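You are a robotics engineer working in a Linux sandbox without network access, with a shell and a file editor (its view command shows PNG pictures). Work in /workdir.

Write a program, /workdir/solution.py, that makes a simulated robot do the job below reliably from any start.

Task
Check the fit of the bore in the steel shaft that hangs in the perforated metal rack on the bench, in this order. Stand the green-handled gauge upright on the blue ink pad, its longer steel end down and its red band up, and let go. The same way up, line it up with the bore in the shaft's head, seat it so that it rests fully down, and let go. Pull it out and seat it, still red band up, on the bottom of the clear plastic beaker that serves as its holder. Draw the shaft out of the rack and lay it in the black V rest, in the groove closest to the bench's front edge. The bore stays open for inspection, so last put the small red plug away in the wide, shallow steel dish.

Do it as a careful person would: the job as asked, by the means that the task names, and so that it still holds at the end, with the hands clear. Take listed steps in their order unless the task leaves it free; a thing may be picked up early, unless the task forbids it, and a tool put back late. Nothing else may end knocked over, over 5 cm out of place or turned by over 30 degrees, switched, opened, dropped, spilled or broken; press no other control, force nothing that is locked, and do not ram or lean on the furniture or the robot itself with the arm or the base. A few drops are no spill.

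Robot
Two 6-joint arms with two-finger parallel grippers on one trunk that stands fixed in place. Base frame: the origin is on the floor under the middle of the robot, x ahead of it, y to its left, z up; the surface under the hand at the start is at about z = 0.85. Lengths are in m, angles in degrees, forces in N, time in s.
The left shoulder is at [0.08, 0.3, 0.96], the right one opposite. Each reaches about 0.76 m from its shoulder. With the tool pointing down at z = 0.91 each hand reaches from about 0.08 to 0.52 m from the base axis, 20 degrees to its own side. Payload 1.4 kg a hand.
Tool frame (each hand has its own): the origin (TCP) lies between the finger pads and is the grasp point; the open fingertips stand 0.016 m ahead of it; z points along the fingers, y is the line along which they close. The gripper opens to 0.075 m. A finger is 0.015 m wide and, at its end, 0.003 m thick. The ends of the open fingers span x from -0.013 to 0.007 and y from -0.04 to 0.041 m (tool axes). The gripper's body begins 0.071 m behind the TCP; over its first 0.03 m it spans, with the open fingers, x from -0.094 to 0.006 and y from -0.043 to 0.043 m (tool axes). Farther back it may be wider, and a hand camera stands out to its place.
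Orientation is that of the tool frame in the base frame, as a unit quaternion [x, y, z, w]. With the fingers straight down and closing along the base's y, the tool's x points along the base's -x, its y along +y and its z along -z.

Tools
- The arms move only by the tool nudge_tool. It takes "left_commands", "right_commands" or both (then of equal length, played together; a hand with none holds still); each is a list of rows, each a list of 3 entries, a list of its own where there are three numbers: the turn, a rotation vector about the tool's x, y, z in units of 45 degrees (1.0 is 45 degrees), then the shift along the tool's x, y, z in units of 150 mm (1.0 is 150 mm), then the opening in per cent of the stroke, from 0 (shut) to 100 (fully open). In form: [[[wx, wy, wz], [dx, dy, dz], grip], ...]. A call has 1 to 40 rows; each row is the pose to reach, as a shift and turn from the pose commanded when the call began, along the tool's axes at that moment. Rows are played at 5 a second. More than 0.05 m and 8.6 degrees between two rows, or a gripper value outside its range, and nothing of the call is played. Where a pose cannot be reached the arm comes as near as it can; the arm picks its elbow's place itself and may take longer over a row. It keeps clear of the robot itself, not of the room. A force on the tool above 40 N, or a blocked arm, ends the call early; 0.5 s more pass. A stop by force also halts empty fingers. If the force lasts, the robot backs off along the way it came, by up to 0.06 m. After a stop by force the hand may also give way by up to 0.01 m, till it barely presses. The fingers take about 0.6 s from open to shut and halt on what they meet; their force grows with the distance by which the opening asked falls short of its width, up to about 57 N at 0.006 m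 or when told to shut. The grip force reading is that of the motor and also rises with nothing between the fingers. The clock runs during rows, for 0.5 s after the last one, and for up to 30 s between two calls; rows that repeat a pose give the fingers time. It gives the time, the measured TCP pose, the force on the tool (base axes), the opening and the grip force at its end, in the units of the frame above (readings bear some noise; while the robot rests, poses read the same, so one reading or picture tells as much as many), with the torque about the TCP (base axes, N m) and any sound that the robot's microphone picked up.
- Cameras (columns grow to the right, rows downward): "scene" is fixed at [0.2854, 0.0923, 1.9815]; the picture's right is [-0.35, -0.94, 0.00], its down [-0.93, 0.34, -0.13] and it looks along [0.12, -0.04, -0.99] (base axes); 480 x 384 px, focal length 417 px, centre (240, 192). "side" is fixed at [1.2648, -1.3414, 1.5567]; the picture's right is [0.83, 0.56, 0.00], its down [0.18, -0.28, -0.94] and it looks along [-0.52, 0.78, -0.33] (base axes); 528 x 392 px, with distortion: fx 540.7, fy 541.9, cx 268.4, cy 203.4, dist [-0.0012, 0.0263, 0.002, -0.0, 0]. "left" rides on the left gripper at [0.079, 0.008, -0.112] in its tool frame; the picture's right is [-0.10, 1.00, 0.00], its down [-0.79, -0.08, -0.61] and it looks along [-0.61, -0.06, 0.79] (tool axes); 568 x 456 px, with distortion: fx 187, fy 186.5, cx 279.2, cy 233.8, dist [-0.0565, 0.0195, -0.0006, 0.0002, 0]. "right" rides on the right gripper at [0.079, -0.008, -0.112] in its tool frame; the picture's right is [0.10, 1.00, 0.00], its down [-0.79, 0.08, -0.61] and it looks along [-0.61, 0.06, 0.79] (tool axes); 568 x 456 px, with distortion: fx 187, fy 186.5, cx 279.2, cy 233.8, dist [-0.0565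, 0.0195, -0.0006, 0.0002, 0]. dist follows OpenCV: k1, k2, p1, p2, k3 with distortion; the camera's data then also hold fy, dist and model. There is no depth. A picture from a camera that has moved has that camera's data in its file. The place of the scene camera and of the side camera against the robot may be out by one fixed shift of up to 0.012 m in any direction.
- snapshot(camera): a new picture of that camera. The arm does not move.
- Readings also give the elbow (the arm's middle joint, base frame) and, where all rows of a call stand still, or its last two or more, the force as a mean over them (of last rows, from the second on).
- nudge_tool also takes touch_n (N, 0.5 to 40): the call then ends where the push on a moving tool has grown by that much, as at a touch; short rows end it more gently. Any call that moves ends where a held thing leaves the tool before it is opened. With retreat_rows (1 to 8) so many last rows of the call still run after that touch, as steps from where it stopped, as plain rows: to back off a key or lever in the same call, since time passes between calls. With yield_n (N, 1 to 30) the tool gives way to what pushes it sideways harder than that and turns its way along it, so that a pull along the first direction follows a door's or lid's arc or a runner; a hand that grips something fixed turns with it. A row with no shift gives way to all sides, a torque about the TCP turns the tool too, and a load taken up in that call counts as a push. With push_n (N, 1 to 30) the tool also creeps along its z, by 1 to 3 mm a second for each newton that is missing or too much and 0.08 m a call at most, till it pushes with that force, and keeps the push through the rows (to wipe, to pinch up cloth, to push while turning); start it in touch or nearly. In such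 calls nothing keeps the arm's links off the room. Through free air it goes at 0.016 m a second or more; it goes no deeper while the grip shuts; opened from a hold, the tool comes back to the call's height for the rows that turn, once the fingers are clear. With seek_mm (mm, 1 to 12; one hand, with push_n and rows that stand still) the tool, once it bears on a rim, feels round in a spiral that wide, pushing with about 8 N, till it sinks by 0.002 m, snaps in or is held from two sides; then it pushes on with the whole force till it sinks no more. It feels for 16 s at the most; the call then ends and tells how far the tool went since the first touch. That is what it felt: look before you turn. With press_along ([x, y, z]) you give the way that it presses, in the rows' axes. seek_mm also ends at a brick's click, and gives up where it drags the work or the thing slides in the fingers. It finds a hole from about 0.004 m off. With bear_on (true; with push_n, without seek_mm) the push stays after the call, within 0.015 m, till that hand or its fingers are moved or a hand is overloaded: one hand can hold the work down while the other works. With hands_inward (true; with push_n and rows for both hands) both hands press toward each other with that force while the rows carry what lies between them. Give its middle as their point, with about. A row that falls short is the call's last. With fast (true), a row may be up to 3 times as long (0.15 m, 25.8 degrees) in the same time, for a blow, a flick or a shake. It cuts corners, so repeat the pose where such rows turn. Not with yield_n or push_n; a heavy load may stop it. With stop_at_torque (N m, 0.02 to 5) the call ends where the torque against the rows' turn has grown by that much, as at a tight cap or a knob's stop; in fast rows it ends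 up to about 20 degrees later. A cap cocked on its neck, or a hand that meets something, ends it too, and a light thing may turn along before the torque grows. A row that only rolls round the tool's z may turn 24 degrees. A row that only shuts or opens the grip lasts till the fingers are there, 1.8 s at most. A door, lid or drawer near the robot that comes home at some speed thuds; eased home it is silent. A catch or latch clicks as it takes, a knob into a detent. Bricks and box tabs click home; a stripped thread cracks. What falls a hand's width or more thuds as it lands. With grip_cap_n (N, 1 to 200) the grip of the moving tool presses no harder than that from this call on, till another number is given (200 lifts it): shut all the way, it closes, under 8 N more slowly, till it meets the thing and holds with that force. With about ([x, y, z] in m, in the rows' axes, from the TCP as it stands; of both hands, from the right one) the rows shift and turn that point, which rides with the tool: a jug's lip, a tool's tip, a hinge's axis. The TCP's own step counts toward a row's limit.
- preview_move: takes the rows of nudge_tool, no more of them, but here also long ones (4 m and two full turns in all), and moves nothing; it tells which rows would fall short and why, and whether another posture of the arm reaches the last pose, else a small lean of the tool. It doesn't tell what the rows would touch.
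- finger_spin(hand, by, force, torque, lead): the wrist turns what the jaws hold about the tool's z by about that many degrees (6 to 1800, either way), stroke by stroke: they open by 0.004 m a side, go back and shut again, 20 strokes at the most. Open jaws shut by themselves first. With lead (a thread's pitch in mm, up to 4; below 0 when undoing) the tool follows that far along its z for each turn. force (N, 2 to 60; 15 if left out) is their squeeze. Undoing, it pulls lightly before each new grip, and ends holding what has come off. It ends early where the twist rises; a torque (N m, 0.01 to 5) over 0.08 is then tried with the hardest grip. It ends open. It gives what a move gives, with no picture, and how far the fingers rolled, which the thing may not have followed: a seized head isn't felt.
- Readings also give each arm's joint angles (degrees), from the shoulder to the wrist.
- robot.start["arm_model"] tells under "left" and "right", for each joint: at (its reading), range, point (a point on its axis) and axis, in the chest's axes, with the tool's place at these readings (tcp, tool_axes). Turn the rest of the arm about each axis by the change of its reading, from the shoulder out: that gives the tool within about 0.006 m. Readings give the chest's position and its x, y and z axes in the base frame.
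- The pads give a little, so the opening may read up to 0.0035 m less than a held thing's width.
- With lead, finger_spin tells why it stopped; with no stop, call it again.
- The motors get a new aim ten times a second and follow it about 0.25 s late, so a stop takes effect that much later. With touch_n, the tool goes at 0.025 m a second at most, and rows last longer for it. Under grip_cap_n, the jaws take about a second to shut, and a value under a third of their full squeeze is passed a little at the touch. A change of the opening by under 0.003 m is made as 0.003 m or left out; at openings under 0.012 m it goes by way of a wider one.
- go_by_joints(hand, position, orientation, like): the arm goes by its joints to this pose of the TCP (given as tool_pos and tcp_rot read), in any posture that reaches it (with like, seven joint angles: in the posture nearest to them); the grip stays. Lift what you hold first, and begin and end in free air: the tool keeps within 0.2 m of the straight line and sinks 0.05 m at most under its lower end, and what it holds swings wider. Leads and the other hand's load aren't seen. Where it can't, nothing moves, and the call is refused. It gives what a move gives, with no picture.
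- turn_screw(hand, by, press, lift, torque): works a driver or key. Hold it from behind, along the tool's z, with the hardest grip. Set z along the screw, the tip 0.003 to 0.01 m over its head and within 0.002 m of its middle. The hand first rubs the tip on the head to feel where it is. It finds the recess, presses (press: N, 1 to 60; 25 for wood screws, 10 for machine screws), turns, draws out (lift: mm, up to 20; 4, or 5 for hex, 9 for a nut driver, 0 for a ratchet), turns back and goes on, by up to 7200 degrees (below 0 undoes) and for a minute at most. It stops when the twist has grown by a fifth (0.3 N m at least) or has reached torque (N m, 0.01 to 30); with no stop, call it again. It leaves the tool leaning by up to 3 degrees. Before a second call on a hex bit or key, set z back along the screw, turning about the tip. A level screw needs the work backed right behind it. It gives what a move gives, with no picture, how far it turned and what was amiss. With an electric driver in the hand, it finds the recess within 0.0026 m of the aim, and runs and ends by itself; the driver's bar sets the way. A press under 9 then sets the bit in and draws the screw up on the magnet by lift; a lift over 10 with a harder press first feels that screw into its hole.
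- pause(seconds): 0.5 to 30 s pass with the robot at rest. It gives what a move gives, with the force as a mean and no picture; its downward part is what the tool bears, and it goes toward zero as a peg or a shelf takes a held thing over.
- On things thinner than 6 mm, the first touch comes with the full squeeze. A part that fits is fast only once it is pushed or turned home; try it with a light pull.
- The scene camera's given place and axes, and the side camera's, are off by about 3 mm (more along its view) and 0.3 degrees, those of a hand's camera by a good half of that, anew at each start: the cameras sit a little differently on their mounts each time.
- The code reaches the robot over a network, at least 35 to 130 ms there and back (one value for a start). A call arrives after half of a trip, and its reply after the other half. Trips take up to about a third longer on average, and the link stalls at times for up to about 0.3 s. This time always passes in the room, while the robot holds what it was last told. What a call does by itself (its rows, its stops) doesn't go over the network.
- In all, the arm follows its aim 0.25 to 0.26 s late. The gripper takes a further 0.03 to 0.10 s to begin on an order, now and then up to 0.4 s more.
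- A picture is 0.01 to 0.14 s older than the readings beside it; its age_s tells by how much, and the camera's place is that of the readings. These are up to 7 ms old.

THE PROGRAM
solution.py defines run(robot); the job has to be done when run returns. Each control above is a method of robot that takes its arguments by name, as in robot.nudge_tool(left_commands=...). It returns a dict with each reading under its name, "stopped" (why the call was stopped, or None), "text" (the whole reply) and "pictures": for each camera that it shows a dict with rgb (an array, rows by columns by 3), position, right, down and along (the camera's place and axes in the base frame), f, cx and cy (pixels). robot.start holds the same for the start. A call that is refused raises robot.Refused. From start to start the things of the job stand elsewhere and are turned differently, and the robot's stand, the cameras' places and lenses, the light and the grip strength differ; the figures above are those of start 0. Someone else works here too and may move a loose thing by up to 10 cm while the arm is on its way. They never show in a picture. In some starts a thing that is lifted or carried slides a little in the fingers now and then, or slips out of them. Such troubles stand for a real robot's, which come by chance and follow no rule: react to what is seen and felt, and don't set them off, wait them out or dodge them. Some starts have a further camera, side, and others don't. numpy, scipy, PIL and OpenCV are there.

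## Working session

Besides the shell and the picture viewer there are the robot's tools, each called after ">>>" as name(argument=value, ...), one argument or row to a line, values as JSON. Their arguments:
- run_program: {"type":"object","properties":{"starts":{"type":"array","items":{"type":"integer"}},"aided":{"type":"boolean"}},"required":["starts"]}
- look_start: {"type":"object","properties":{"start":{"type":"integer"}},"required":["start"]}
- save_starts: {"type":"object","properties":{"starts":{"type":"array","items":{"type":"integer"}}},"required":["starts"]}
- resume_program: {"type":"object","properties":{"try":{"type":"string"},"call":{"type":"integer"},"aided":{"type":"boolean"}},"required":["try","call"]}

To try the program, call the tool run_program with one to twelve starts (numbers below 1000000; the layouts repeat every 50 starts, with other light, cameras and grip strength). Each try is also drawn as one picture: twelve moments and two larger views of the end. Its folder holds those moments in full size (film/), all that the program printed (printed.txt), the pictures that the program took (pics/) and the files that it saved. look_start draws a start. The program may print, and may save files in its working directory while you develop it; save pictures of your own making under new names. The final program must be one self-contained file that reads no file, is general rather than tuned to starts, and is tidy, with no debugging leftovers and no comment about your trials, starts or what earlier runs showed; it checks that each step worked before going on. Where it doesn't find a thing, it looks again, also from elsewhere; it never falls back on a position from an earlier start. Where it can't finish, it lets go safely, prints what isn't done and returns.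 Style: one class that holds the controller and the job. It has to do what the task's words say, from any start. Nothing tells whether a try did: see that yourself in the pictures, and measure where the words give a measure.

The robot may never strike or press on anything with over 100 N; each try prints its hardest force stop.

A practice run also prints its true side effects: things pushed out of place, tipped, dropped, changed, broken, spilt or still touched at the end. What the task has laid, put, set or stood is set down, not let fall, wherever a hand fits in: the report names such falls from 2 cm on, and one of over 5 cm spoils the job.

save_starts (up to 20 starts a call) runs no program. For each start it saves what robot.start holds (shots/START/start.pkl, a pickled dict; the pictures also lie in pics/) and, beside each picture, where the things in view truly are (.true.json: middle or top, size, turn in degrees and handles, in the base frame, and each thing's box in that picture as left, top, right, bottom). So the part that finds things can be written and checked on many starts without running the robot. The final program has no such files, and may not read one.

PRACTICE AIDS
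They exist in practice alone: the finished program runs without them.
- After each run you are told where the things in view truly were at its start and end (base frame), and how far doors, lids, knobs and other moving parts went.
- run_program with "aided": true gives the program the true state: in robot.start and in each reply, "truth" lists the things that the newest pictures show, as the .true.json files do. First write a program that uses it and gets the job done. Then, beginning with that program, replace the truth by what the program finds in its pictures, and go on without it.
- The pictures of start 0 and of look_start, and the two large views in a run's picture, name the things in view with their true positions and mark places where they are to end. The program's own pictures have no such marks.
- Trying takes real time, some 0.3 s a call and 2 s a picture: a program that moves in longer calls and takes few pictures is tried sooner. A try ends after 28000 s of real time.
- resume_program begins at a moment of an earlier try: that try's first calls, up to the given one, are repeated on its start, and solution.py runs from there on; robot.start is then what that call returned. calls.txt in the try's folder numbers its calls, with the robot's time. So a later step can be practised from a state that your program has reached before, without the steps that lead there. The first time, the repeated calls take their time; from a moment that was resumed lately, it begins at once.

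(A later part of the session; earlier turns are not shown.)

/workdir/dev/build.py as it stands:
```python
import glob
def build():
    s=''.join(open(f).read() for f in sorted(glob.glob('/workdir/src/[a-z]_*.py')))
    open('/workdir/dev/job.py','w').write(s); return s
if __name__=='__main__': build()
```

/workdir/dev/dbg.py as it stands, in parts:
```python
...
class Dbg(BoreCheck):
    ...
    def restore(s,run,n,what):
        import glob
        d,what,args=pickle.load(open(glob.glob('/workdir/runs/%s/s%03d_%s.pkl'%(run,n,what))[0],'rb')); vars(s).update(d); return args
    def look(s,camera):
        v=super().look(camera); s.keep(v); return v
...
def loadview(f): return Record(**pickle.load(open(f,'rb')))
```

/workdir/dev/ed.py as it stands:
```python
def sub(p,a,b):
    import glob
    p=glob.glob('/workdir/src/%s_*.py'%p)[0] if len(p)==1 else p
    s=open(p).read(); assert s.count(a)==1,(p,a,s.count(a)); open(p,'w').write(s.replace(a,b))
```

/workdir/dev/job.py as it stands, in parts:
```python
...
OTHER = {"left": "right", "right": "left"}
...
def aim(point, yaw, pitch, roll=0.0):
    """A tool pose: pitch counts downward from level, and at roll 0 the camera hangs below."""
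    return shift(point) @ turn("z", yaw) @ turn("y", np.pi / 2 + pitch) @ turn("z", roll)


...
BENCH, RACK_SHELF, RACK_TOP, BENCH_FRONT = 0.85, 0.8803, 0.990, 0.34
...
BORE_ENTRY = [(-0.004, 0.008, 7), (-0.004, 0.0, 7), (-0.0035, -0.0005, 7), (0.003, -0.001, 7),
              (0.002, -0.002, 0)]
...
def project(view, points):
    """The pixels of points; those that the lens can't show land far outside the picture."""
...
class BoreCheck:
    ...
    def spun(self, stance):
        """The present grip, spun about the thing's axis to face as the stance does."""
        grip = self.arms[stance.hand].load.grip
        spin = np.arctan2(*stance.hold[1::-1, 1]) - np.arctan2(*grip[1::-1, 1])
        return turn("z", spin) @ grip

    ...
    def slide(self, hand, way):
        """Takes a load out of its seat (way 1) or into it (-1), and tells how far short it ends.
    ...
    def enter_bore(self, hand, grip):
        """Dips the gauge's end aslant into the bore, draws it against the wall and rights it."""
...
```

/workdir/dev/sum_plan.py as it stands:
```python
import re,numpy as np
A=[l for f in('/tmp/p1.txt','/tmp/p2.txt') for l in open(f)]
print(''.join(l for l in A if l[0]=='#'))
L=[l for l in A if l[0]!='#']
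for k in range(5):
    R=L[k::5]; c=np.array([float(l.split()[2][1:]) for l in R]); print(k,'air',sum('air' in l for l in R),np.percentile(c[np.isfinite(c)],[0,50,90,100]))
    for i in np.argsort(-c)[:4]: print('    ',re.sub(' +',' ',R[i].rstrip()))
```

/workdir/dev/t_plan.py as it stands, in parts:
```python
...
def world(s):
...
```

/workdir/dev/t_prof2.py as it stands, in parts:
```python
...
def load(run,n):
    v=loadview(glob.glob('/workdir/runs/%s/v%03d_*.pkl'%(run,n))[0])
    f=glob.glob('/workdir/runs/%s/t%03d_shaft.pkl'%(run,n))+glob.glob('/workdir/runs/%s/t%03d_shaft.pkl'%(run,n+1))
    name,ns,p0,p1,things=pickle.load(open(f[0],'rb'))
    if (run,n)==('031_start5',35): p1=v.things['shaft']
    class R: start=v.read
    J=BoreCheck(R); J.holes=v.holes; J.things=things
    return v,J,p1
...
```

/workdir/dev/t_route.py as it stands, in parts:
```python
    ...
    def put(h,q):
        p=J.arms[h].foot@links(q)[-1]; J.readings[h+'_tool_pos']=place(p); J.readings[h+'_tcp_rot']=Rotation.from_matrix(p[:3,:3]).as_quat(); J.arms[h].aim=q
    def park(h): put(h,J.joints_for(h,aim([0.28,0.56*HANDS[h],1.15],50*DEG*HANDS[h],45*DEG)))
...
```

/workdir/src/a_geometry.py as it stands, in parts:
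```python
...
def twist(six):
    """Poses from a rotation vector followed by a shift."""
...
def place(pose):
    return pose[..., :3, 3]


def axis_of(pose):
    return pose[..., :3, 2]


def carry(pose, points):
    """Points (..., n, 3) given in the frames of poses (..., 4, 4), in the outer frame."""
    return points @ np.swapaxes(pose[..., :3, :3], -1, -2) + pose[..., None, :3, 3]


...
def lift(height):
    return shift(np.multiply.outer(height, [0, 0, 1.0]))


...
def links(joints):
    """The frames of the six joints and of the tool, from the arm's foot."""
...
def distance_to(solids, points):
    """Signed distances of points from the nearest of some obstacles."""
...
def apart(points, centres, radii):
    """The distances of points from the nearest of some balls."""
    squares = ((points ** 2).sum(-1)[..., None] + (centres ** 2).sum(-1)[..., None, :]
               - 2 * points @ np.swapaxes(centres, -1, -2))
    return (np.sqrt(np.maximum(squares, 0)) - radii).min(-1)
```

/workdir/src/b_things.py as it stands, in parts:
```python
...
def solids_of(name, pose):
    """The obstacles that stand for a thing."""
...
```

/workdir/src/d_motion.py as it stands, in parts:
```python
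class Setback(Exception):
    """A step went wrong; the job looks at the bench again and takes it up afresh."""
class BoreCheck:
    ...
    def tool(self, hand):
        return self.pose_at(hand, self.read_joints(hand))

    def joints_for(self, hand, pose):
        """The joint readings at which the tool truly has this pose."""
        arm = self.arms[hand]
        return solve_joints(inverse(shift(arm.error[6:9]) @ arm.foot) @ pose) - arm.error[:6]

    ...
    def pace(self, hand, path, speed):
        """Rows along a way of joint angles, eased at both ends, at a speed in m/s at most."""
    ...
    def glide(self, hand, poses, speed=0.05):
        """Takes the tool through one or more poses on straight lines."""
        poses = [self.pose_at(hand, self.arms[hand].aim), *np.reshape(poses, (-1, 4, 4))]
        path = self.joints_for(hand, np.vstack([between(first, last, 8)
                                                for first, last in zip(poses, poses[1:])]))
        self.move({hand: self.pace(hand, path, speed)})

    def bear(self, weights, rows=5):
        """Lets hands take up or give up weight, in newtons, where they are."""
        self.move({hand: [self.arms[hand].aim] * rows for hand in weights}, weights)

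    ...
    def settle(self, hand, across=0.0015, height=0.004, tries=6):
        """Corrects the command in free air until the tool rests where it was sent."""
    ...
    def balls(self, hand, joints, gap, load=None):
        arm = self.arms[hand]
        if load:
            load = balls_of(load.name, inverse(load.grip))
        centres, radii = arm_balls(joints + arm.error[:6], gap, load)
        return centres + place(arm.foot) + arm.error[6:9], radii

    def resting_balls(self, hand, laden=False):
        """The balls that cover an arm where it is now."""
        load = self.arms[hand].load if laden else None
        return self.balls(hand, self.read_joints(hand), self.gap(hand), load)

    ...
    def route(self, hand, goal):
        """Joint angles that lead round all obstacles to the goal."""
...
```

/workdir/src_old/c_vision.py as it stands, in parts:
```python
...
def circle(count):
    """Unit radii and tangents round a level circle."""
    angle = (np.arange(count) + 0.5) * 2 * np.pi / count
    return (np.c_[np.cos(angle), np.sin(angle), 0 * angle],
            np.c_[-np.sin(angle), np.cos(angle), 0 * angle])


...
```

View /workdir/runs/037_start25/film.png

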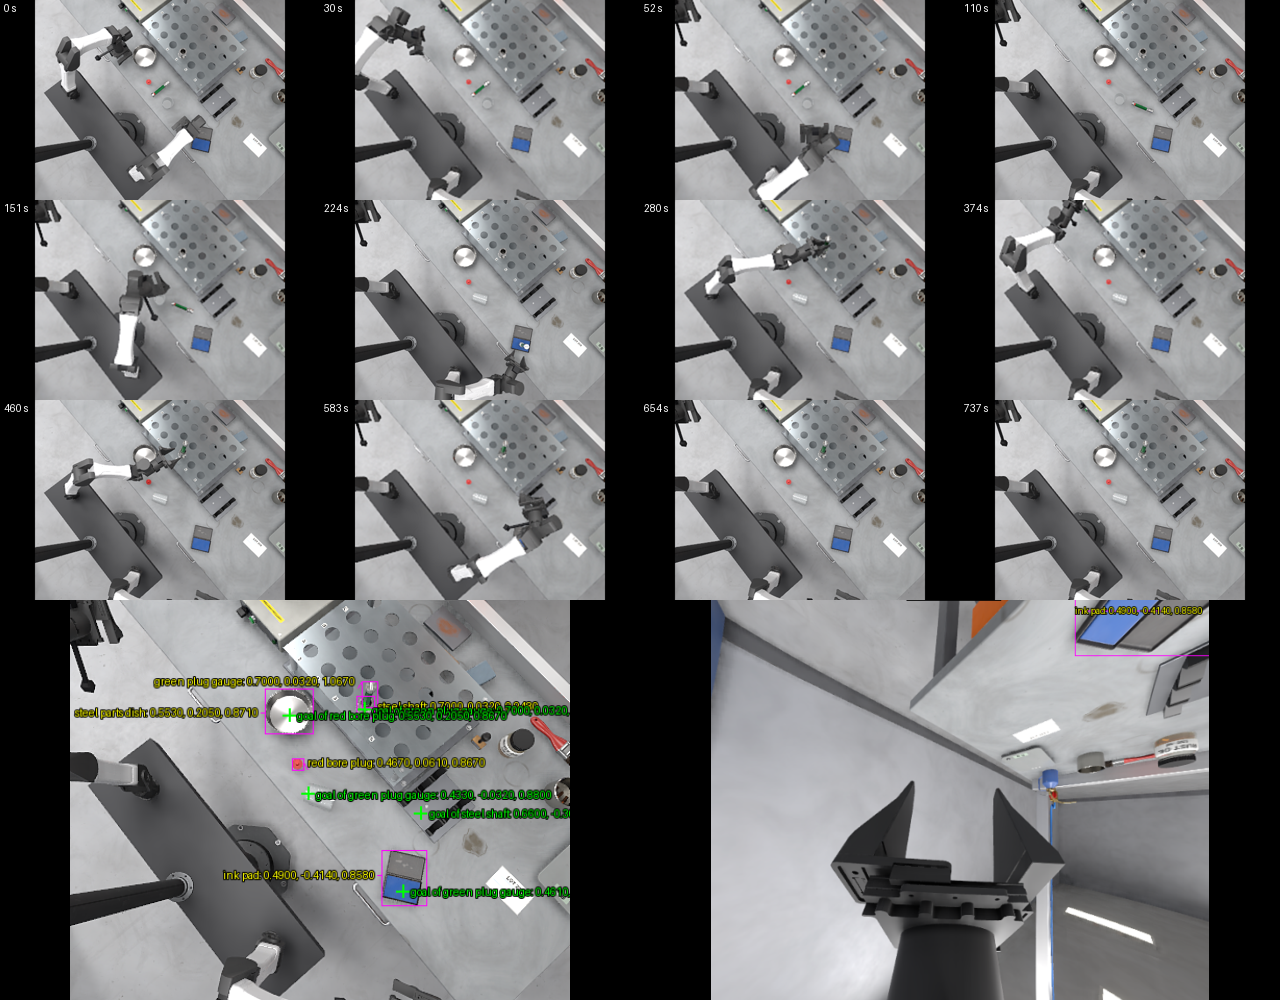

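```bash
cd /workdir; ls runs/037_start25/ | grep "^s0" | head -12; python - <<'EOF'
import sys,glob; sys.path.insert(0,'/workdir/dev')
from dbg import *
for n in range(10,23):
    v=loadview(glob.glob('/workdir/runs/037_start25/v%03d*.pkl'%n)[0]); t=v.T.get('plastic beaker')
    print(n,v.camera,v.read.get('time'),t['c'],t.get('tilt'),t.get('box'))
EOF
dev/lg 037_start25 '#44 t' 48 | grep -v sight | cut -c1-110 | head -42
```

```text
s003_recover.pkl
s030_bring.pkl
s030_take.pkl
s040_line_up.pkl
s041_recover.pkl
s077_bring.pkl
s077_take.pkl
s089_line_up.pkl
s093_set_down.pkl
10 scene 110.3 [ 0.445 -0.072  0.893] 0 None
11 left 114.9 [ 0.445 -0.072  0.893] 0 None
12 left 120.4 [ 0.445 -0.072  0.893] 0 None
13 left 125.7 [ 0.445 -0.072  0.893] 0 None
14 left 131.0 [ 0.445 -0.072  0.893] 0 None
15 right 141.6 [ 0.445 -0.072  0.893] 0 None
16 right 146.8 [ 0.445 -0.072  0.893] 0 None
17 right 152.2 [ 0.445 -0.072  0.893] 0 None
18 right 157.6 [ 0.445 -0.072  0.893] 0 None
19 right 180.0 [ 0.445 -0.072  0.893] 0 None
20 right 194.6 [ 0.445 -0.072  0.893] 0 None
21 right 213.9 [ 0.452 -0.065  0.881] 87 None
22 scene 213.9 [ 0.452 -0.065  0.881] 87 None
 #44 t104.1 r n3 at [508.7 -275.5 994.4] miss [-0.1 0.4 -0.] gap 20.0 w0.0 
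 #45 t106.0 r n7 at [486.7 -305.8 1031.5] miss [-0.4 -1. -4.4] gap 20.0 w0.0 
 #46 t110.3 r n18 at [279.1 -560.2 1147.6] miss [-0.9 -0.2 -2.4] gap 20.0 w0.0 
 > survey
 #48 t114.1 l n16 at [581.3 299.5 1140.2] miss [1.2 0.6 0.3] gap 75.1 w0.0 
 #49 t114.9 l n1 at [581.3 299.5 1140.1] miss [1.2 0.6 0.2] gap 75.1 w0.0 
 #51 t119.6 l n14 at [585.6 49.9 1117.6] miss [2.3 -0.1 -2.5] gap 75.1 w0.0 
 #52 t120.4 l n1 at [585.4 49.8 1117.5] miss [2.1 -0.2 -2.6] gap 75.1 w0.0 
 #54 t124.9 l n13 at [457.4 47.6 1130.4] miss [-0.7 -2.1 0.4] gap 75.1 w0.0 
 #55 t125.7 l n1 at [457.4 47.5 1130.3] miss [-0.7 -2.2 0.3] gap 75.1 w0.0 
 #57 t130.3 l n14 at [376.8 336.8 1080.5] miss [-1.2 0.5 0.5] gap 75.1 w0.0 
 #58 t131.0 l n1 at [376.8 336.8 1080.4] miss [-1.2 0.5 0.4] gap 75.1 w0.0 
 #60 t136.4 l n17 at [279.9 559. 1150.2] miss [-0.2 -1. 0.2] gap 75.1 w0.0 
 #61 t140.8 r n19 at [553.4 -131.8 1141.1] miss [1.3 0.1 1.1] gap 74.5 w0.0 
 #62 t141.6 r n1 at [553.5 -131.8 1140.8] miss [1.4 0.1 0.8] gap 74.5 w0.0 
 #64 t146.0 r n12 at [613. -124.4 1116.7] miss [0.5 -1. -3.3] gap 74.5 w0.0 
 #65 t146.8 r n1 at [612.9 -124.4 1116.9] miss [0.4 -1. -3.1] gap 74.5 w0.0 
 #67 t151.5 r n13 at [464.3 -64.6 1134.9] miss [-1.9 -1. 4.9] gap 74.5 w0.0 
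 #68 t152.2 r n1 at [464.2 -64.4 1135.1] miss [-2. -0.8 5.1] gap 74.5 w0.0 
 #70 t156.8 r n12 at [373.2 -238.4 1079.6] miss [-0.9 0.6 -0.4] gap 74.5 w0.0 
 #71 t157.6 r n1 at [373.2 -238.4 1079.5] miss [-0.9 0.6 -0.5] gap 74.5 w0.0 
 #73 t163.6 r n20 at [279.1 -558.4 1153.1] miss [-0.9 1.5 3.] gap 74.5 w0.0 
 locate pad False [466. -433. 850.] err [-0.2 -1.7 0.] tilt 0.0 true None bench q [0.43 0.43 0.42 0.42] n 5 2s
 locate beaker True [451. -69. 850.] err [0.6 -1. 0.] tilt 0.0 true 0 bench q [0.47 0.15 0.09 0.05] n 5 3s
 locate dish True [556. 208. 850.] err [-2.3 -0.8 0.] tilt 0.0 true 0 bench q [0.46] n 1 0s
 locate rest True [671. -295. 850.] err [5.8 0.5 0.] tilt 0.0 true None bench q [0.49] n 1 0s
 locate shaft True [705. 36. 858.] err [0. -0.3 0.] tilt 0.0 true 0 rack q [0.28] n 1 1s
 locate gauge True [559. -253. 864.] err [1. -0.1 -0.3] tilt 90.0 true 90 bench q [0.46 0.33 0.27 0.23] n 5 3s
 locate plug True [473. 65. 850.] err [0.7 -0.3 -0.] tilt 0.0 true 0 bench q [0.72] n 1 0s
 > look_closer pad
 #74 t179.2 r n23 at [391.7 -366.7 1046.8] miss [-0.6 0.4 -0.4] gap 74.5 w0.0 
 #75 t180.0 r n1 at [391.7 -366.6 1046.7] miss [-0.6 0.5 -0.5] gap 74.5 w0.0 
 #77 t185.2 r n23 at [279.5 -560.4 1149.9] miss [-0.5 -0.4 -0.1] gap 74.5 w0.0 
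 track pad [19] True q 0.70 moved [-0.1 3.2 -0.] [-0. -0.] err [-0.6 1.8 0.] tilt 0.0 true None
 > bring gauge pad
PLAN gauge pad c7.7 r:bench g 55 l 20 p 70 q5 21 q6 -92 | r:pad g 55 l 20 p 20 q5 -43 q6 -18 2.1s
 > take gauge
 > grasp gauge
 #78 t194.6 r n33 at [526.1 -187.9 926.7] miss [-0.7 -0.9 2.7] gap 51.6 w0.0 
 track gauge [20] True q 0.51 moved [-1.8 3.3 -0.9] [1.31 -0.] err [-2.2 2.5 -1.2] tilt 90.0 true 90
```

```bash
cd /workdir/dev; cat > t_25.py <<'EOF'
from t_plan import *
J=world(25); args=Dbg.restore(J,'037_start25',77,'take'); name,st=args
D=pickle.load(open('/workdir/runs/037_start25/data.pkl','rb'))
B=solids_of('beaker',J.things['beaker']); h='right'
def put(h,q):
    p=J.arms[h].foot@links(q)[-1]; J.readings=dict(J.readings); J.readings[h+'_tool_pos']=place(p); J.readings[h+'_tcp_rot']=Rotation.from_matrix(p[:3,:3]).as_quat(); J.arms[h].aim=q
def rep(Q,gap,load=None):
    c,r=J.balls(h,np.atleast_2d(Q),gap,load); d=distance_to(B,c)-r; i,k=np.unravel_index(d.argmin(),d.shape); return 'min %.1f row %d/%d ball %d at %s'%(1e3*d.min(),i,len(d),k,mm(c[i,k]))
for n,ctl,d in D:
    if 78<=n<=90: print(n,dg(d[h][1]).round(),rep(d[h][1],0.05))
put('left',J.arms['left'].aim); put(h,J.arms[h].aim)
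R=J.route(h,J.joints_for(h,J.things[name]@st.hold@lift(-BACK_OFF))); print(dg(R).round(),rep(J.pace(h,R,0.16),0.075))
name,st=Dbg.restore(J,'037_start25',89,'line_up'); put(h,J.arms[h].aim); J.readings['right_finger_gap']=0.018
R=J.route(h,J.joints_for(h,lift(0.02)@st.site.path[-1]@J.spun(st))); print(dg(R).round(),rep(J.pace(h,R,0.1),0.018,J.arms[h].load))
EOF
OMP_NUM_THREADS=1 python t_25.py
```

```text
78 [ 25.  47.  56.  78.  21. -89.] min 26.3 row 0/1 ball 32 at [ 457.8 -130.9  963.2]
79 [ 25.  47.  56.  78.  21. -89.] min 26.3 row 0/1 ball 32 at [ 457.8 -130.9  963.2]
80 [ 23.  47.  68.  65.  22. -93.] min 13.3 row 0/1 ball 14 at [ 458.6 -131.5  924.2]
81 [ 24.  48.  67.  65.  20. -92.] min 4.1 row 0/1 ball 14 at [ 458.9 -122.2  924.7]
82 [ 24.  48.  67.  65.  20. -92.] min 4.7 row 0/1 ball 14 at [ 459.4 -122.7  923.8]
83 [ 23.  48.  67.  65.  20. -92.] min 5.0 row 0/1 ball 14 at [ 459.3 -123.   923.9]
84 [ 24.  48.  67.  65.  21. -93.] min 5.4 row 0/1 ball 14 at [ 459.3 -123.4  924.1]
85 [ 24.  48.  63.  70.  20. -92.] min 5.4 row 0/1 ball 14 at [ 458.8 -122.   942. ]
86 [ 23.  47.  60.  73.  20. -92.] min 15.2 row 0/1 ball 14 at [ 459.6 -123.3  957.6]
87 [ 23.  47.  60.  73.  20. -93.] min 18.1 row 0/1 ball 14 at [ 458.9 -123.2  961.8]
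88 [ 24.  47.  60.  73.  20. -92.] min 17.6 row 0/1 ball 14 at [ 459.7 -121.8  962. ]
89 [ 24.  47.  60.  73.  20. -92.] min 17.6 row 0/1 ball 14 at [ 459.7 -121.9  961.9]
90 [-33.   1. 131. -13. -42. -18.] min 301.8 row 0/1 ball 21 at [ 463.  -403.4  962.2]
[[ 25.  48.  55.  78.  21. -89.]] min 25.5 row 32/33 ball 14 at [ 455.4 -109.4  976.5]
[[ -5.  21.  93.  29. -15. -55.]
 [-33.   1. 131. -13. -43. -18.]] min 21.8 row 0/28 ball 14 at [ 461.1 -125.1  964.6]
```

```bash
cd /workdir; for s in 1 15 22; do echo "## $s"; n=$(grep -an "^Setback" runs/037_start$s/log.txt | head -1 | cut -d: -f1); head -$n runs/037_start$s/log.txt | grep -av "look\|sight" | awk '/^PLAN/{k=NR} {a[NR]=$0} END{for(i=k;i<=NR;i++) print a[i]}' | sed 's/  */ /g; s/\[ /[/g; s/ \]/]/g; s/ dq \[[^]]*\]//' | cut -c1-140 > /tmp/x.txt; L=$(wc -l < /tmp/x.txt); if [ $L -gt 32 ]; then head -1 /tmp/x.txt; grep " track" /tmp/x.txt; sed -n '/set_down/,$p' /tmp/x.txt | head -12; tail -2 /tmp/x.txt; else cat /tmp/x.txt; fi; done
```

```text
## 1
PLAN gauge bore c1.2 r:bore g123 l 0 p 0 q5 -3 q6 6 2.3s
 track shaft [15] True q 0.46 moved [-1.3 -0.5 2.4] [0.01 -0.] err [-1.2 -0.7 2.4] tilt 0.0 true 0
 track shaft [16] True q 0.44 moved [1.8 0.3 0.] [-0.01 0.01] err [1.9 0.1 0.] tilt 0.0 true 0
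 track gauge [15, 16] True q 0.52 moved [2. 1.1 -2.4] [0.41 0.81] err [-0.4 -0.3 -1.2] tilt 1.0 true 1
 > set_down gauge
 #74 t168.5 r n10 at [635.4 14.4 1165.7] miss [0.9 -0.1 -4.3] gap 26.7 w2.6 T[641 23 1109]/6
 #75 t169.5 r n2 at [634.7 15.4 1167.3] miss [0.1 0.8 -2.8] gap 26.7 w2.6 T[640 24 1110]/6
 #76 t171.6 r n7 at [633.7 15.4 1164.3] miss [-1. 0.8 2.2] gap 26.7 w2.6 T[639 24 1107]/6
 #77 t173.6 r n7 at [633.3 14.7 1162.7] miss [-0.9 0.3 1.1] gap 26.7 w1.4 T[639 23 1107]/7
 #78 t175.7 r n7 at [628.5 12.3 1162.7] miss [-0.1 1. 1.6] gap 26.7 w1.4 T[635 20 1107]/7
 #79 t177.7 r n7 at [641.7 19.5 1161.9] miss [-1.1 0.4 0.6] gap 26.7 w1.4 T[642 24 1106]/1
 #80 t178.5 r n0 at [643.3 20.2 1162.] miss [-1.3 0.1 4.7] gap 26.7 w1.6 T[644 24 1106]/0
 #81 t179.3 r n0 at [643.1 21.1 1161.7] miss [-1.8 1. 3.7] gap 26.7 w1.3 T[644 24 1107]/1
 #82 t180.1 r n0 at [644.8 20. 1161.9] miss [0.3 0.4 4.6] gap 26.7 w1.0 T[646 25 1107]/1
 #83 t180.9 r n0 at [644.4 19. 1162.3] miss [0.8 -0.4 5.] gap 26.7 w0.7 T[645 25 1107]/1
 #84 t181.8 r n0 at [642.6 20.7 1161.9] miss [-0.7 0.5 4.] gap 26.7 w0.4 T[645 24 1107]/1
 #123 t214.9 r n0 at [645.6 27.1 1159.1] miss [-0.9 1.1 4.4] gap 26.7 w-2.9 T[646 27 1107]/2
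Setback: the gauge doesn't go down.
## 15
PLAN gauge pad c5.9 r:bench g 77 l 140 p 50 q5 20 q6 25 | r:pad g 77 l 140 p 40 q5 -47 q6 110 2.2s
 > take gauge
 > grasp gauge
 #31 t85.7 r n22 at [454. -75.4 907.9] miss [-1.9 0.2 -2.1] gap 51.9 w0.0 
 #32 t86.8 r n2 at [455.8 -75.3 908.7] miss [0. 0.4 -1.4] gap 51.9 w0.0 
 track gauge [9] False q 0.06 moved [0. 0. 0.] [-0. 0.] err [-40.4 -40.9 -0.3] tilt 90.0 true 90
Setback: the gauge isn't where it was.
## 22
PLAN shaft rest c2.6 r:rest g 97 l -10 p 59 q5 9 q6 91 0.5s
 track rest [27, 28] True q 0.49 moved [1.4 3.5 -0.] [0. 0.] err [2.1 3.1 0.] tilt 0.0 true None
 track shaft [27, 28] True q 0.38 moved [0.2 -1.7 -0.] [-0. 0.] err [-0.6 3.6 6.5] tilt 89.9 true 94
 > set_down shaft
 #228 t347.9 r n0 at [612.5 -296.7 925.2] miss [2.2 -0.8 4.4] gap 32.2 w9.0 T[615 -293 916]/94
 #229 t348.7 r n0 at [613. -295.7 908.3] miss [2.7 0.3 3.8] gap 32.0 w9.0 T[615 -293 899]/94
 #230 t349.5 r n0 at [614.3 -295.2 904.5] miss [3.9 0.8 13.1] gap 32.0 w9.0 T[617 -292 895]/90
 #231 t350.2 r n0 at [614.2 -295.8 904.5] miss [3.8 0.2 13.1] gap 32.0 w9.0 T[617 -292 895]/90
 #232 t351.0 r n0 at [614.2 -296.2 903.7] miss [3.8 -0.3 12.3] gap 32.0 w8.1 T[617 -292 895]/90
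 #233 t351.7 r n0 at [614. -296.3 903.3] miss [3.6 -0.4 12.] gap 32.0 w7.2 T[617 -292 895]/90
Setback: the shaft doesn't go down.
 #233 t351.7 r n0 at [614. -296.3 903.3] miss [3.6 -0.4 12.] gap 32.0 w7.2 T[617 -292 895]/90
Setback: the shaft doesn't go down.
```

```bash
cd /workdir/dev; grep -a "locate shaft" ../runs/037_start1/log.txt | head -2; sed -n '/> set_down/,$p' ../runs/037_start1/log.txt | awk '/#7[0-9] t/||/#[89][0-9] t/||/#1[0-2][0-9] t/' | sed 's/  */ /g; s/\[ /[/g; s/ \]/]/g; s/ dq \[[^]]*\]//; s/ gap 26.7//; s/ t[0-9.]* r//' | awk 'NR%3==0' | cut -c1-100 | head -18; echo; dev=../runs/037_start1; grep -a -A14 "> set_down" $dev/log.txt | sed -n '/#1[5-9][0-9] t/p' | sed 's/  */ /g; s/\[ /[/g; s/ \]/]/g; s/ dq \[[^]]*\]//; s/ gap 26.7//' | head -10; grep -a " track gauge" $dev/log.txt | sed 's/  */ /g' | sed -n 5,9p
```

```text
 locate shaft True [645.  24. 858.] err [ 0.1 -0.2  0. ] tilt 0.0 true 0 rack q [0.34 0.11] n 2 10s
 locate shaft True [647.  22. 858.] err [ 1.6 -1.7  0. ] tilt 0.0 true 0 rack q [0.38] n 1 1s
 #72 n2 at [646.1 19.6 1176.4] miss [1.6 -0.5 -4.4] w2.6 T[645 25 1119]/1
 #75 n2 at [634.7 15.4 1167.3] miss [0.1 0.8 -2.8] w2.6 T[640 24 1110]/6
 #78 n7 at [628.5 12.3 1162.7] miss [-0.1 1. 1.6] w1.4 T[635 20 1107]/7
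 #81 n0 at [643.1 21.1 1161.7] miss [-1.8 1. 3.7] w1.3 T[644 24 1107]/1
 #84 n0 at [642.6 20.7 1161.9] miss [-0.7 0.5 4.] w0.4 T[645 24 1107]/1
 #87 n0 at [646. 19.8 1160.9] miss [-0.9 -0.4 4.2] w-0.5 T[645 25 1107]/1
 #90 n0 at [640. 20. 1160.5] miss [-1.1 0.4 3.3] w-1.4 T[643 23 1107]/2
 #93 n0 at [648.6 21.4 1159.7] miss [-0.7 0.1 4.3] w-2.3 T[647 26 1107]/2
 #96 n0 at [637.2 18.7 1159.9] miss [-1.7 0.7 4.8] w-2.9 T[641 22 1107]/3
 #99 n0 at [650.9 23.5 1159.3] miss [-0.4 0.3 4.7] w-2.9 T[648 27 1107]/3
 #102 n0 at [643.7 21.1 1158.6] miss [-0.9 1. 3.2] w-2.9 T[645 24 1106]/1
 #105 n0 at [644.6 21.7 1158.8] miss [-1. 0.9 4.7] w-2.9 T[646 24 1106]/1
 #108 n0 at [642.8 17.4 1159.3] miss [0. -1.2 4.1] w-2.9 T[644 23 1106]/2
 #111 n0 at [645.9 23.6 1158.6] miss [-1.1 1.1 3.9] w-2.9 T[646 25 1107]/1
 #114 n0 at [641.9 16.3 1159.8] miss [0. -0.5 4.6] w-2.9 T[643 22 1106]/3
 #117 n0 at [646.5 25.8 1159.6] miss [-0.9 1.4 4.9] w-2.9 T[647 27 1107]/2
 #120 n0 at [642.2 14.9 1159.5] miss [0.2 -0.1 3.7] w-2.9 T[643 22 1106]/3
 #123 n0 at [645.6 27.1 1159.1] miss [-0.9 1.1 4.4] w-2.9 T[646 27 1107]/2

 #154 t292.6 r n10 at [633.7 15.7 1169.7] miss [1.6 1.3 -5.5] w2.6 T[642 22 1107]/6
 #155 t293.6 r n2 at [632.3 13.9 1174.2] miss [0.2 -0.5 -1.] w2.6 T[640 21 1112]/7
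 #156 t295.6 r n7 at [631.8 13.7 1168.2] miss [-0.3 -0.7 1.] w2.6 T[640 21 1107]/7
 #157 t297.6 r n7 at [631.6 14.3 1166.5] miss [-0.2 0. -0.2] w1.4 T[640 21 1106]/7
 #158 t299.6 r n7 at [626.7 11.3 1164.6] miss [0.7 0.2 -1.6] w1.4 T[635 18 1104]/7
 #159 t301.6 r n7 at [640. 19.6 1160.5] miss [-0.8 0.4 -6.2] w1.4 T[642 22 1100]/0
 #160 t302.4 r n0 at [642.6 19.7 1152.7] miss [0.1 -0.5 -3.6] w1.6 T[644 23 1092]/0
 #161 t303.3 r n0 at [643.2 20.7 1151.8] miss [0.5 0.4 3.3] w1.6 T[645 23 1090]/0
 #162 t304.1 r n0 at [643.2 20.2 1150.4] miss [0.2 -0. 2.6] w1.3 T[645 23 1089]/0
 #163 t304.9 r n0 at [643.4 20. 1145.3] miss [0.8 0.3 -0.6] w1.0 T[645 23 1083]/0
 track gauge [15, 16] True q 0.52 moved [ 2. 1.1 -2.4] [0.41 0.81] err [-0.4 -0.3 -1.2] tilt 1.0 true 1
 track gauge [22, 23] True q 0.50 moved [-1.2 -0.7 -5.5] [ 0.89 -1.77] err [ 1.7 -2.1 -1.2] tilt 2.4 true 2
 track gauge [24, 25] True q 0.44 moved [-1.5 -0.2 1.2] [-0. 0.] err [ 0.1 -1.9 1.7] tilt 0.0 true 0
 track gauge [26] True q 0.67 moved [-1. 2.7 -0.2] [0. 0.] err [-0.9 0.8 0.3] tilt 0.0 true 0
 track gauge [27, 28] True q 0.46 moved [ 1.4 0.2 -0.3] [ 0. -0.] err [4.4 2.5 3.1] tilt 0.2 true 0
```

```bash
cd /workdir/dev; cat tshow.py | head -30; OMP_NUM_THREADS=1 HALF=150 S=1.3 python tshow.py 2 037_start25/029:gauge
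```

```text
from show import *
import glob,os
def tview(run,specs,s=float(os.environ.get("S",2.2)),half=int(os.environ.get("HALF",105))):
    ims=[]
    for sp in specs:
        f=glob.glob('/workdir/runs/%s/t%03d_%s*.pkl'%(run,int(sp.split(':')[0]),(sp+':').split(':')[1]))[0]
        name,ns,p0,p1,things=pickle.load(open(f,'rb'))
        for n in ns:
            v=loadview(glob.glob('/workdir/runs/%s/v%03d_*.pkl'%(run,n))[0])
            class R: start=v.read
            J=BoreCheck(R); J.holes=v.holes; J.things=things; model=J.model_of(name); k=s*(2.5 if v.camera=='scene' else 1)
            im=canvas(v,k)
            for t in terms_of(model,[v],p1): dots(im,trace(t,p1[None])[0],k,(0,255,0) if t.directions is not None else (255,255,0),0.7)
            c=project(v,place(p1@lift(MID.get(name,0.02)))[None])[0]; c=np.clip(c,half*s/k,np.array(v.rgb.shape[1::-1])-half*s/k)
            im=cv2.getRectSubPix(im,(int(2*half*s),)*2,tuple(float(a) for a in c*k)); im=im if v.camera=='scene' else np.ascontiguousarray(im[::-1,::-1])
            cv2.putText(im,'%d %s %s'%(n,v.camera,name),(5,20),0,0.6,(255,255,0),2); ims.append(im)
    return ims
if __name__=='__main__':
    ims=[]
    for a in sys.argv[2:]:
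        run,sp=a.split('/'); ims+=tview(run,sp.split(','))
    save('/workdir/v/a.png',mont(ims,int(sys.argv[1])))
```

View /workdir/v/a.png

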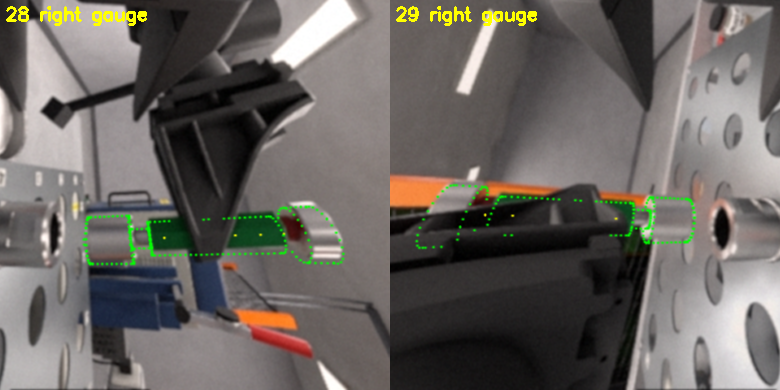

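```bash
cd /workdir/dev; cat > /tmp/e.py <<'EOF'
from ed import sub
sub('e','''        rays = carry(aim(point, yaw, dip), place(lift(-np.linspace(0.05, far, 8).T)))
        hidden = apart(rays, *self.resting_balls(OTHER[hand])).min(1) < 0.012
''','''        ends = place(lift([[0.0], [0.06]])) + point
        rays = ends + (place(cameras) - ends) * np.linspace(0.05 / far, 1, 8)[:, None, :, None]
        hidden = (apart(rays, *self.resting_balls(OTHER[hand])).min(0) < 0.012).mean(0)
''')
sub('d','''            depths = np.maximum((centres - place(view.pose)) @ axis_of(view.pose), 0.03)
            for pixel, size in zip(project(view, centres), radii / depths * view.focal[0]):
                cv2.circle(view.free, (int(pixel[0]), int(pixel[1])), int(1.15 * size + 2), 0, -1)
''','''            rims = twist(np.c_[np.cross([0, 0, 1], directions), centres])
''' if False else '''            for centre, radius in zip(centres, radii):
                pixels = project(view, centre + 1.25 * radius * SPHERE)
                if np.abs(pixels).max() < 9999:
                    cv2.fillConvexPoly(view.free, cv2.convexHull(pixels.astype(np.int32)), 0)
''')
sub('a','''

def shift(offset):''','''SPHERE = np.array([np.divide(corner, np.linalg.norm(corner))
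                   for corner in itertools.product((-1, 0, 1), repeat=3) if any(corner)])


def shift(offset):''')
sub('d','''        """The room that an arm has at each set of joint angles; the fingertips need less."""
        centres, radii = self.balls(hand, joints, gap, load)
        room = distance_to(solids, centres)
''','''        """The room that an arm has at each set of joint angles.

        The fingertips need less, and the beaker, which tips at a touch, needs twice as much.
        """
        centres, radii = self.balls(hand, joints, gap, load)
        beaker = solids_of("beaker", self.things["beaker"]) if "beaker" in self.things else []
        room = np.minimum(distance_to(solids, centres), (distance_to(beaker, centres) + radii) / 2)
''')
sub('g','''        if self.slide(hand, -1) > 0.01:
            raise Setback(f"the {name} doesn't go down")
        self.bear({hand: -1.0})
''','''        self.slide(hand, -1)
        self.bear({hand: -1.0})
        if self.tool(hand)[2, 3] > arm.way_out.poses[0, 2, 3] + 0.011:
            raise Setback(f"the {name} doesn't go down")
''')
EOF
PYTHONPATH=. python /tmp/e.py && python build.py; export OMP_NUM_THREADS=1; cp /tmp/p1.txt /tmp/q1.txt; cp /tmp/p2.txt /tmp/q2.txt; (timeout 570 python t_plan.py "range(0,25)" > /tmp/p1.txt 2>&1 &) ; timeout 570 python t_plan.py "range(25,50)" > /tmp/p2.txt 2>&1; sleep 5; python sum_plan.py | cut -c1-150
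```

```text
#  relay? 3.5+14.4 vs 32.4 r:bench  g 19 l  42 p 42 s10 r14 | r:bench  g 19 l  42 p 42 s50 r15 [540.   0. 850.] 28.1s
#  relay? 22.7+14.4 vs inf r:bench  g 23 l  38 p 38 s 5 r 5 | r:bench  g 23 l  38 p 38 s44 r 9 [540.  60. 850.] 29.2s

0 air 3 [ 4.    4.2   5.16 11.9 ]
     16 g c11.9 l:bench g 62 l 150 p 60 s52 r 8 | l:air g 62 l 150 p 30 s 8 r60 | r:air g128 l 30 p 30 s35 r41 | r:pad g128 l 30 p 30 s28 r102
     19 g c9.7 l:bench g 61 l 160 p 70 s36 r12 | l:air g 61 l 160 p 20 s13 r40 | r:air g128 l 40 p 40 s43 r44 | r:pad g128 l 40 p 40 s31 r84
     39 g c9.5 l:bench g 61 l 160 p 70 s36 r12 | l:air g 61 l 160 p 20 s13 r40 | r:air g128 l 40 p 40 s43 r44 | r:pad g128 l 40 p 40 s44 r69
     11 g c6.2 r:bench g107 l 150 p 60 s52 r 8 | r:pad g107 l 150 p 30 s21 r70
1 air 17 [1.9  3.4  7.92 8.2 ]
     47 g c8.2 r:pad g126 l 30 p 30 s36 r76 | r:air g126 l 30 p 30 s34 r74 | l:air g 51 l -10 p-10 s22 r32 | l:bore g 51 l -10 p-10 s10 r20
     14 g c8.1 r:pad g128 l 40 p 40 s55 r105 | r:air g128 l 40 p 40 s26 r74 | l:air g 67 l 0 p -0 s40 r42 | l:bore g 67 l 0 p -0 s26 r33
     38 g c8.1 r:pad g126 l 30 p 30 s37 r54 | r:air g126 l 30 p 30 s34 r74 | l:air g 51 l -10 p-10 s22 r51 | l:bore g 51 l -10 p-10 s10 r20
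     26 g c8.1 r:pad g128 l 40 p 40 s57 r70 | r:air g128 l 40 p 40 s26 r73 | l:air g 67 l 0 p -0 s40 r46 | l:bore g 67 l 0 p -0 s26 r33
2 air 4 [1.7  2.35 5.13 8.1 ]
     47 g c8.1 l:bore g 51 l -10 p-10 s10 r20 | l:air g 51 l -10 p-10 s22 r32 | r:air g126 l 30 p 30 s34 r74 | r:beaker g126 l 30 p 30 s44 r29
     38 g c8.1 l:bore g 51 l -10 p-10 s10 r20 | l:air g 51 l -10 p-10 s22 r51 | r:air g126 l 30 p 30 s34 r74 | r:beaker g126 l 30 p 30 s40 r29
     12 g c7.1 l:bore g 66 l -10 p-10 s18 r27 | l:air g 66 l -10 p-10 s22 r36 | r:air g126 l 30 p 30 s46 r82 | r:beaker g126 l 30 p 30 s46 r29
     15 g c7.1 l:bore g 66 l -10 p-10 s18 r27 | l:air g 66 l -10 p-10 s21 r42 | r:air g128 l 40 p 40 s27 r72 | r:beaker g128 l 40 p 40 s40 r33
3 air 49 [ 8.3  9.2 10.7 12.3]
     28 s cinf rest NONE
     46 s c12.3 l:rack g161 l 10 p 10 s18 r28 | l:air g161 l 10 p 10 s50 r68 | r:air g 94 l 10 p 10 s39 r63 | r:rest g 94 l 10 p 65 s17 r 9
     47 s c12.2 l:rack g161 l 0 p -0 s10 r21 | l:air g161 l 0 p -0 s29 r95 | r:air g 92 l -10 p-10 s26 r23 | r:rest g 92 l -10 p 44 s19 r21
     40 s c12.1 l:rack g161 l 10 p 10 s19 r28 | l:air g161 l 10 p 10 s38 r71 | r:air g 94 l 10 p 10 s47 r61 | r:rest g 94 l 10 p 51 s22 r15
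4 air 0 [1.5  1.7  2.31 7.5 ]
     17 p c7.5 l:bench g 19 l 42 p 42 s43 r 6 | l:dish g 19 l 42 p 42 s41 r17
     42 p c7.5 l:bench g 16 l 42 p 42 s33 r 6 | l:dish g 16 l 42 p 42 s22 r16
     49 p c7.2 r:bench g 21 l 38 p 38 s11 r 7 | r:dish g 21 l 38 p 38 s15 r15
     44 p c2.8 r:bench g 19 l 42 p 42 s51 r12 | r:dish g 19 l 42 p 42 s19 r15
```

```bash
cd /workdir; ls runs/037_start{1,12,23}/ | grep "set_down\|^runs" | tr '\n' ' '; cat > solution.py <<'EOF'
import sys,os; sys.path.insert(0,'/workdir/dev')
from dbg import *
import traceback,glob
RUN,N=open('/tmp/which.txt').read().split()
def run(robot):
    J=Dbg(robot); name,st=J.restore(RUN,int(N),'set_down'); J.edge=J.holes[0,0]-BENCH_FRONT; h=st.hand; arm=J.arms[h]; J.verbose=False
    shaft=J.things['shaft'].copy(); grip=J.spun(st); top=lift(0.004)@st.site.path[-1]@grip
    bearing=np.arctan2(*(place(arm.foot)-place(shaft))[1::-1]); lat=np.array([-np.sin(bearing),np.cos(bearing),0])
    SETS={'A':list(BORE_ENTRY),'B':[(-0.005,0.008,10),(-0.005,0,10),(-0.0045,-0.0007,10),(0.003,-0.0012,10),(0.002,-0.002,0)]}
    try:
      for off in (-5,-4,-3,-2,0,2,3,4,5):
        out=[]
        for key,E in SETS.items():
            job.BORE_ENTRY[:]=E; J.things['shaft']=shift(lat*off*1e-3)@shaft
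            J.enter_bore(h,grip); J.bear({h:0.0},2); J.look('scene'); z=J.T['green plug gauge']['c'][2]; out.append('%s %.0f'%(key,1e3*(z-1.1065)))
            now=J.tool(h); arm.way_out=Record(poses=np.array([now,lift(max(0.004,top[2,3]-now[2,3]))@now]),kind='bore'); J.slide(h,1); arm.way_out=None; J.bear({h:2.6},2); J.glide(h,top); J.settle(h,0.001,0.006)
        print('RES',off,*out)
    except Exception: print(traceback.format_exc())
EOF
echo "037_start1 73" > /tmp/which.txt
```

```text
runs/037_start1/: s044_set_down.pkl s073_set_down.pkl s153_set_down.pkl s199_set_down.pkl s302_set_down.pkl s326_set_down.pkl runs/037_start12/: s044_set_down.pkl s072_set_down.pkl s120_set_down.pkl s236_set_down.pkl s268_set_down.pkl runs/037_start23/: s041_set_down.pkl s068_set_down.pkl s120_set_down.pkl s213_set_down.pkl s240_set_down.pkl 
```

>>> resume_program(
  try="037_start1",
  call=73,
  aided=true,
)

```text
start 1: the program ran to its end; ended at 500 s after 249 calls; force stops 0; side effects: plug gauge is still touched; picture: runs/038_start1/film.png
truly, at the start (base frame, m): green plug gauge middle [0.447, -0.02, 0.863], turned -90.0 degrees; ink pad top [0.501, -0.293, 0.864], turned 145.0 degrees; shaft bore at A4 top [0.65, 0.032, 0.999], turned -90.0 degrees; beaker top [0.391, -0.133, 0.854], turned -51.0 degrees; steel shaft middle [0.65, 0.032, 0.948], turned -16.0 degrees; black V rest front groove top [0.61, -0.3, 0.868], turned -90.0 degrees; red bore plug middle [0.437, 0.055, 0.867], turned -84.0 degrees; steel parts dish middle [0.389, 0.259, 0.871], turned 8.0 degrees; ink pad middle [0.48, -0.323, 0.858], turned 145.0 degrees; plastic beaker middle [0.391, -0.133, 0.893], turned -51.0 degrees; right bench drawer middle [0.483,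 -0.429, 0.74], slid to 0.0 (shut 0.0, open 0.34); left bench drawer middle [0.483, 0.47, 0.74], slid to 0.0 (shut 0.0, open 0.34); leak tester start button middle [0.61, 0.528, 0.886], slid to -0.0 (shut 0.0, open 0.004); leak tester power switch middle [0.607, 0.577, 0.879], turned to 0.0 degrees (shut 0.0, open 90.0); route card middle [0.66, -0.65, 0.85], turned -86.0 degrees
truly, at the end (base frame, m): green plug gauge middle [0.652, 0.035, 1.121], turned 159.0 degrees; ink pad top [0.501, -0.293, 0.864], turned 145.0 degrees; shaft bore at A4 top [0.65, 0.032, 0.999], turned -90.0 degrees; beaker top [0.391, -0.133, 0.854], turned -51.0 degrees; steel shaft middle [0.65, 0.032, 0.948], turned -16.0 degrees; black V rest front groove top [0.61, -0.3, 0.868], turned -90.0 degrees; red bore plug middle [0.437, 0.055, 0.867], turned -84.0 degrees; steel parts dish middle [0.389, 0.259, 0.871], turned 8.0 degrees; clamp wedge bolt middle [0.82, 0.39, 1.138], slid to 0.0 (shut 0.0, open 0.072); plastic beaker middle [0.391, -0.133, 0.893], turned -51.0 degrees; leak tester power switch middle [0.607, 0.577, 0.879], turned to 0.0 degrees (shut 0.0, open 90.0); leak tester start button middle [0.61, 0.528, 0.886], slid to -0.0 (shut 0.0, open 0.004)
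truly, parts that move: right bench drawer slides from 0 (shut) to 340 (open) mm: 0 at the start, 0 to 0 on the way, 0 at the end; left bench drawer slides from 0 (shut) to 340 (open) mm: 0 at the start, 0 to 0 on the way, 0 at the end; leak tester start button slides from 0 (shut) to 4 (open) mm: -0 at the start, -0 to -0 on the way, -0 at the end; leak tester power switch turns from 0 (shut) to 90 (open) degrees: 0 at the start, 0 to 0 on the way, 0 at the end; clamp wedge bolt slides from 0 (shut) to 72 (open) mm: 0 at the start, 0 to 0 on the way, 0 at the end
```

```bash
cd /workdir; grep -a "^RES\|Error\|Setback" runs/038_start1/log.txt; echo "037_start12 72" > /tmp/which.txt
```

```text
RES -5 A 0 B 0
RES -4 A 0 B -0
RES -3 A -6 B 0
RES -2 A -8 B -10
RES 0 A -4 B -4
RES 2 A -4 B -4
RES 3 A -2 B -4
RES 4 A -4 B -4
RES 5 A -4 B -4
```

>>> resume_program(
  try="037_start12",
  call=72,
  aided=true,
)

```text
start 12: the program ran to its end; ended at 187 s after 15 calls; force stops 0; side effects: plug gauge is still touched; picture: runs/039_start12/film.png
truly, at the start (base frame, m): green plug gauge middle [0.497, -0.07, 0.863], turned -90.0 degrees; ink pad top [0.568, -0.358, 0.864], turned 132.0 degrees; shaft bore at A4 top [0.7, -0.018, 0.999], turned -90.0 degrees; beaker top [0.572, -0.168, 0.854], turned -77.0 degrees; steel shaft middle [0.7, -0.018, 0.948], turned -16.0 degrees; black V rest front groove top [0.66, -0.35, 0.868], turned -90.0 degrees; red bore plug middle [0.516, -0.013, 0.867], turned 128.0 degrees; steel parts dish middle [0.521, 0.257, 0.871], turned 0.0 degrees; ink pad middle [0.541, -0.382, 0.858], turned 132.0 degrees; plastic beaker middle [0.572, -0.168, 0.893], turned -77.0 degrees; left bench drawer middle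 [0.533, 0.42, 0.74], slid to 0.0 (shut 0.0, open 0.34); right bench drawer middle [0.533, -0.479, 0.74], slid to 0.0 (shut 0.0, open 0.34); leak tester start button middle [0.66, 0.478, 0.886], slid to -0.0 (shut 0.0, open 0.004); leak tester power switch middle [0.657, 0.527, 0.879], turned to 0.0 degrees (shut 0.0, open 90.0)
truly, at the end (base frame, m): green plug gauge middle [0.691, -0.017, 1.107], turned 157.0 degrees; ink pad top [0.568, -0.358, 0.864], turned 132.0 degrees; shaft bore at A4 top [0.7, -0.018, 0.999], turned -90.0 degrees; beaker top [0.572, -0.168, 0.854], turned -77.0 degrees; steel shaft middle [0.7, -0.018, 0.948], turned -16.0 degrees; black V rest front groove top [0.66, -0.35, 0.868], turned -90.0 degrees; red bore plug middle [0.516, -0.013, 0.867], turned 128.0 degrees; steel parts dish middle [0.521, 0.257, 0.871], turned 0.0 degrees; plastic beaker middle [0.572, -0.168, 0.893], turned -77.0 degrees; clamp wedge bolt middle [0.87, 0.34, 1.138], slid to 0.0 (shut 0.0, open 0.072)
truly, parts that move: left bench drawer slides from 0 (shut) to 340 (open) mm: 0 at the start, 0 to 0 on the way, 0 at the end; right bench drawer slides from 0 (shut) to 340 (open) mm: 0 at the start, 0 to 0 on the way, 0 at the end; leak tester start button slides from 0 (shut) to 4 (open) mm: -0 at the start, -0 to -0 on the way, -0 at the end; leak tester power switch turns from 0 (shut) to 90 (open) degrees: 0 at the start, 0 to 0 on the way, 0 at the end; clamp wedge bolt slides from 0 (shut) to 72 (open) mm: 0 at the start, 0 to 0 on the way, 0 at the end; red sealing clamp turns from 0 (shut) to 100 (open) degrees: 100 at the start, 100 to 100 on the way, 100 at the end
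```

```bash
cd /workdir; grep -a "^RES\|Error\|Setback" runs/039_start12/log.txt
```

```text
    raise Setback(f"a move ended early: {stop}")
job.Setback: a move ended early: stopped in row 2 (right hand): the arm was blocked; the commanded pose is now the measured one
```

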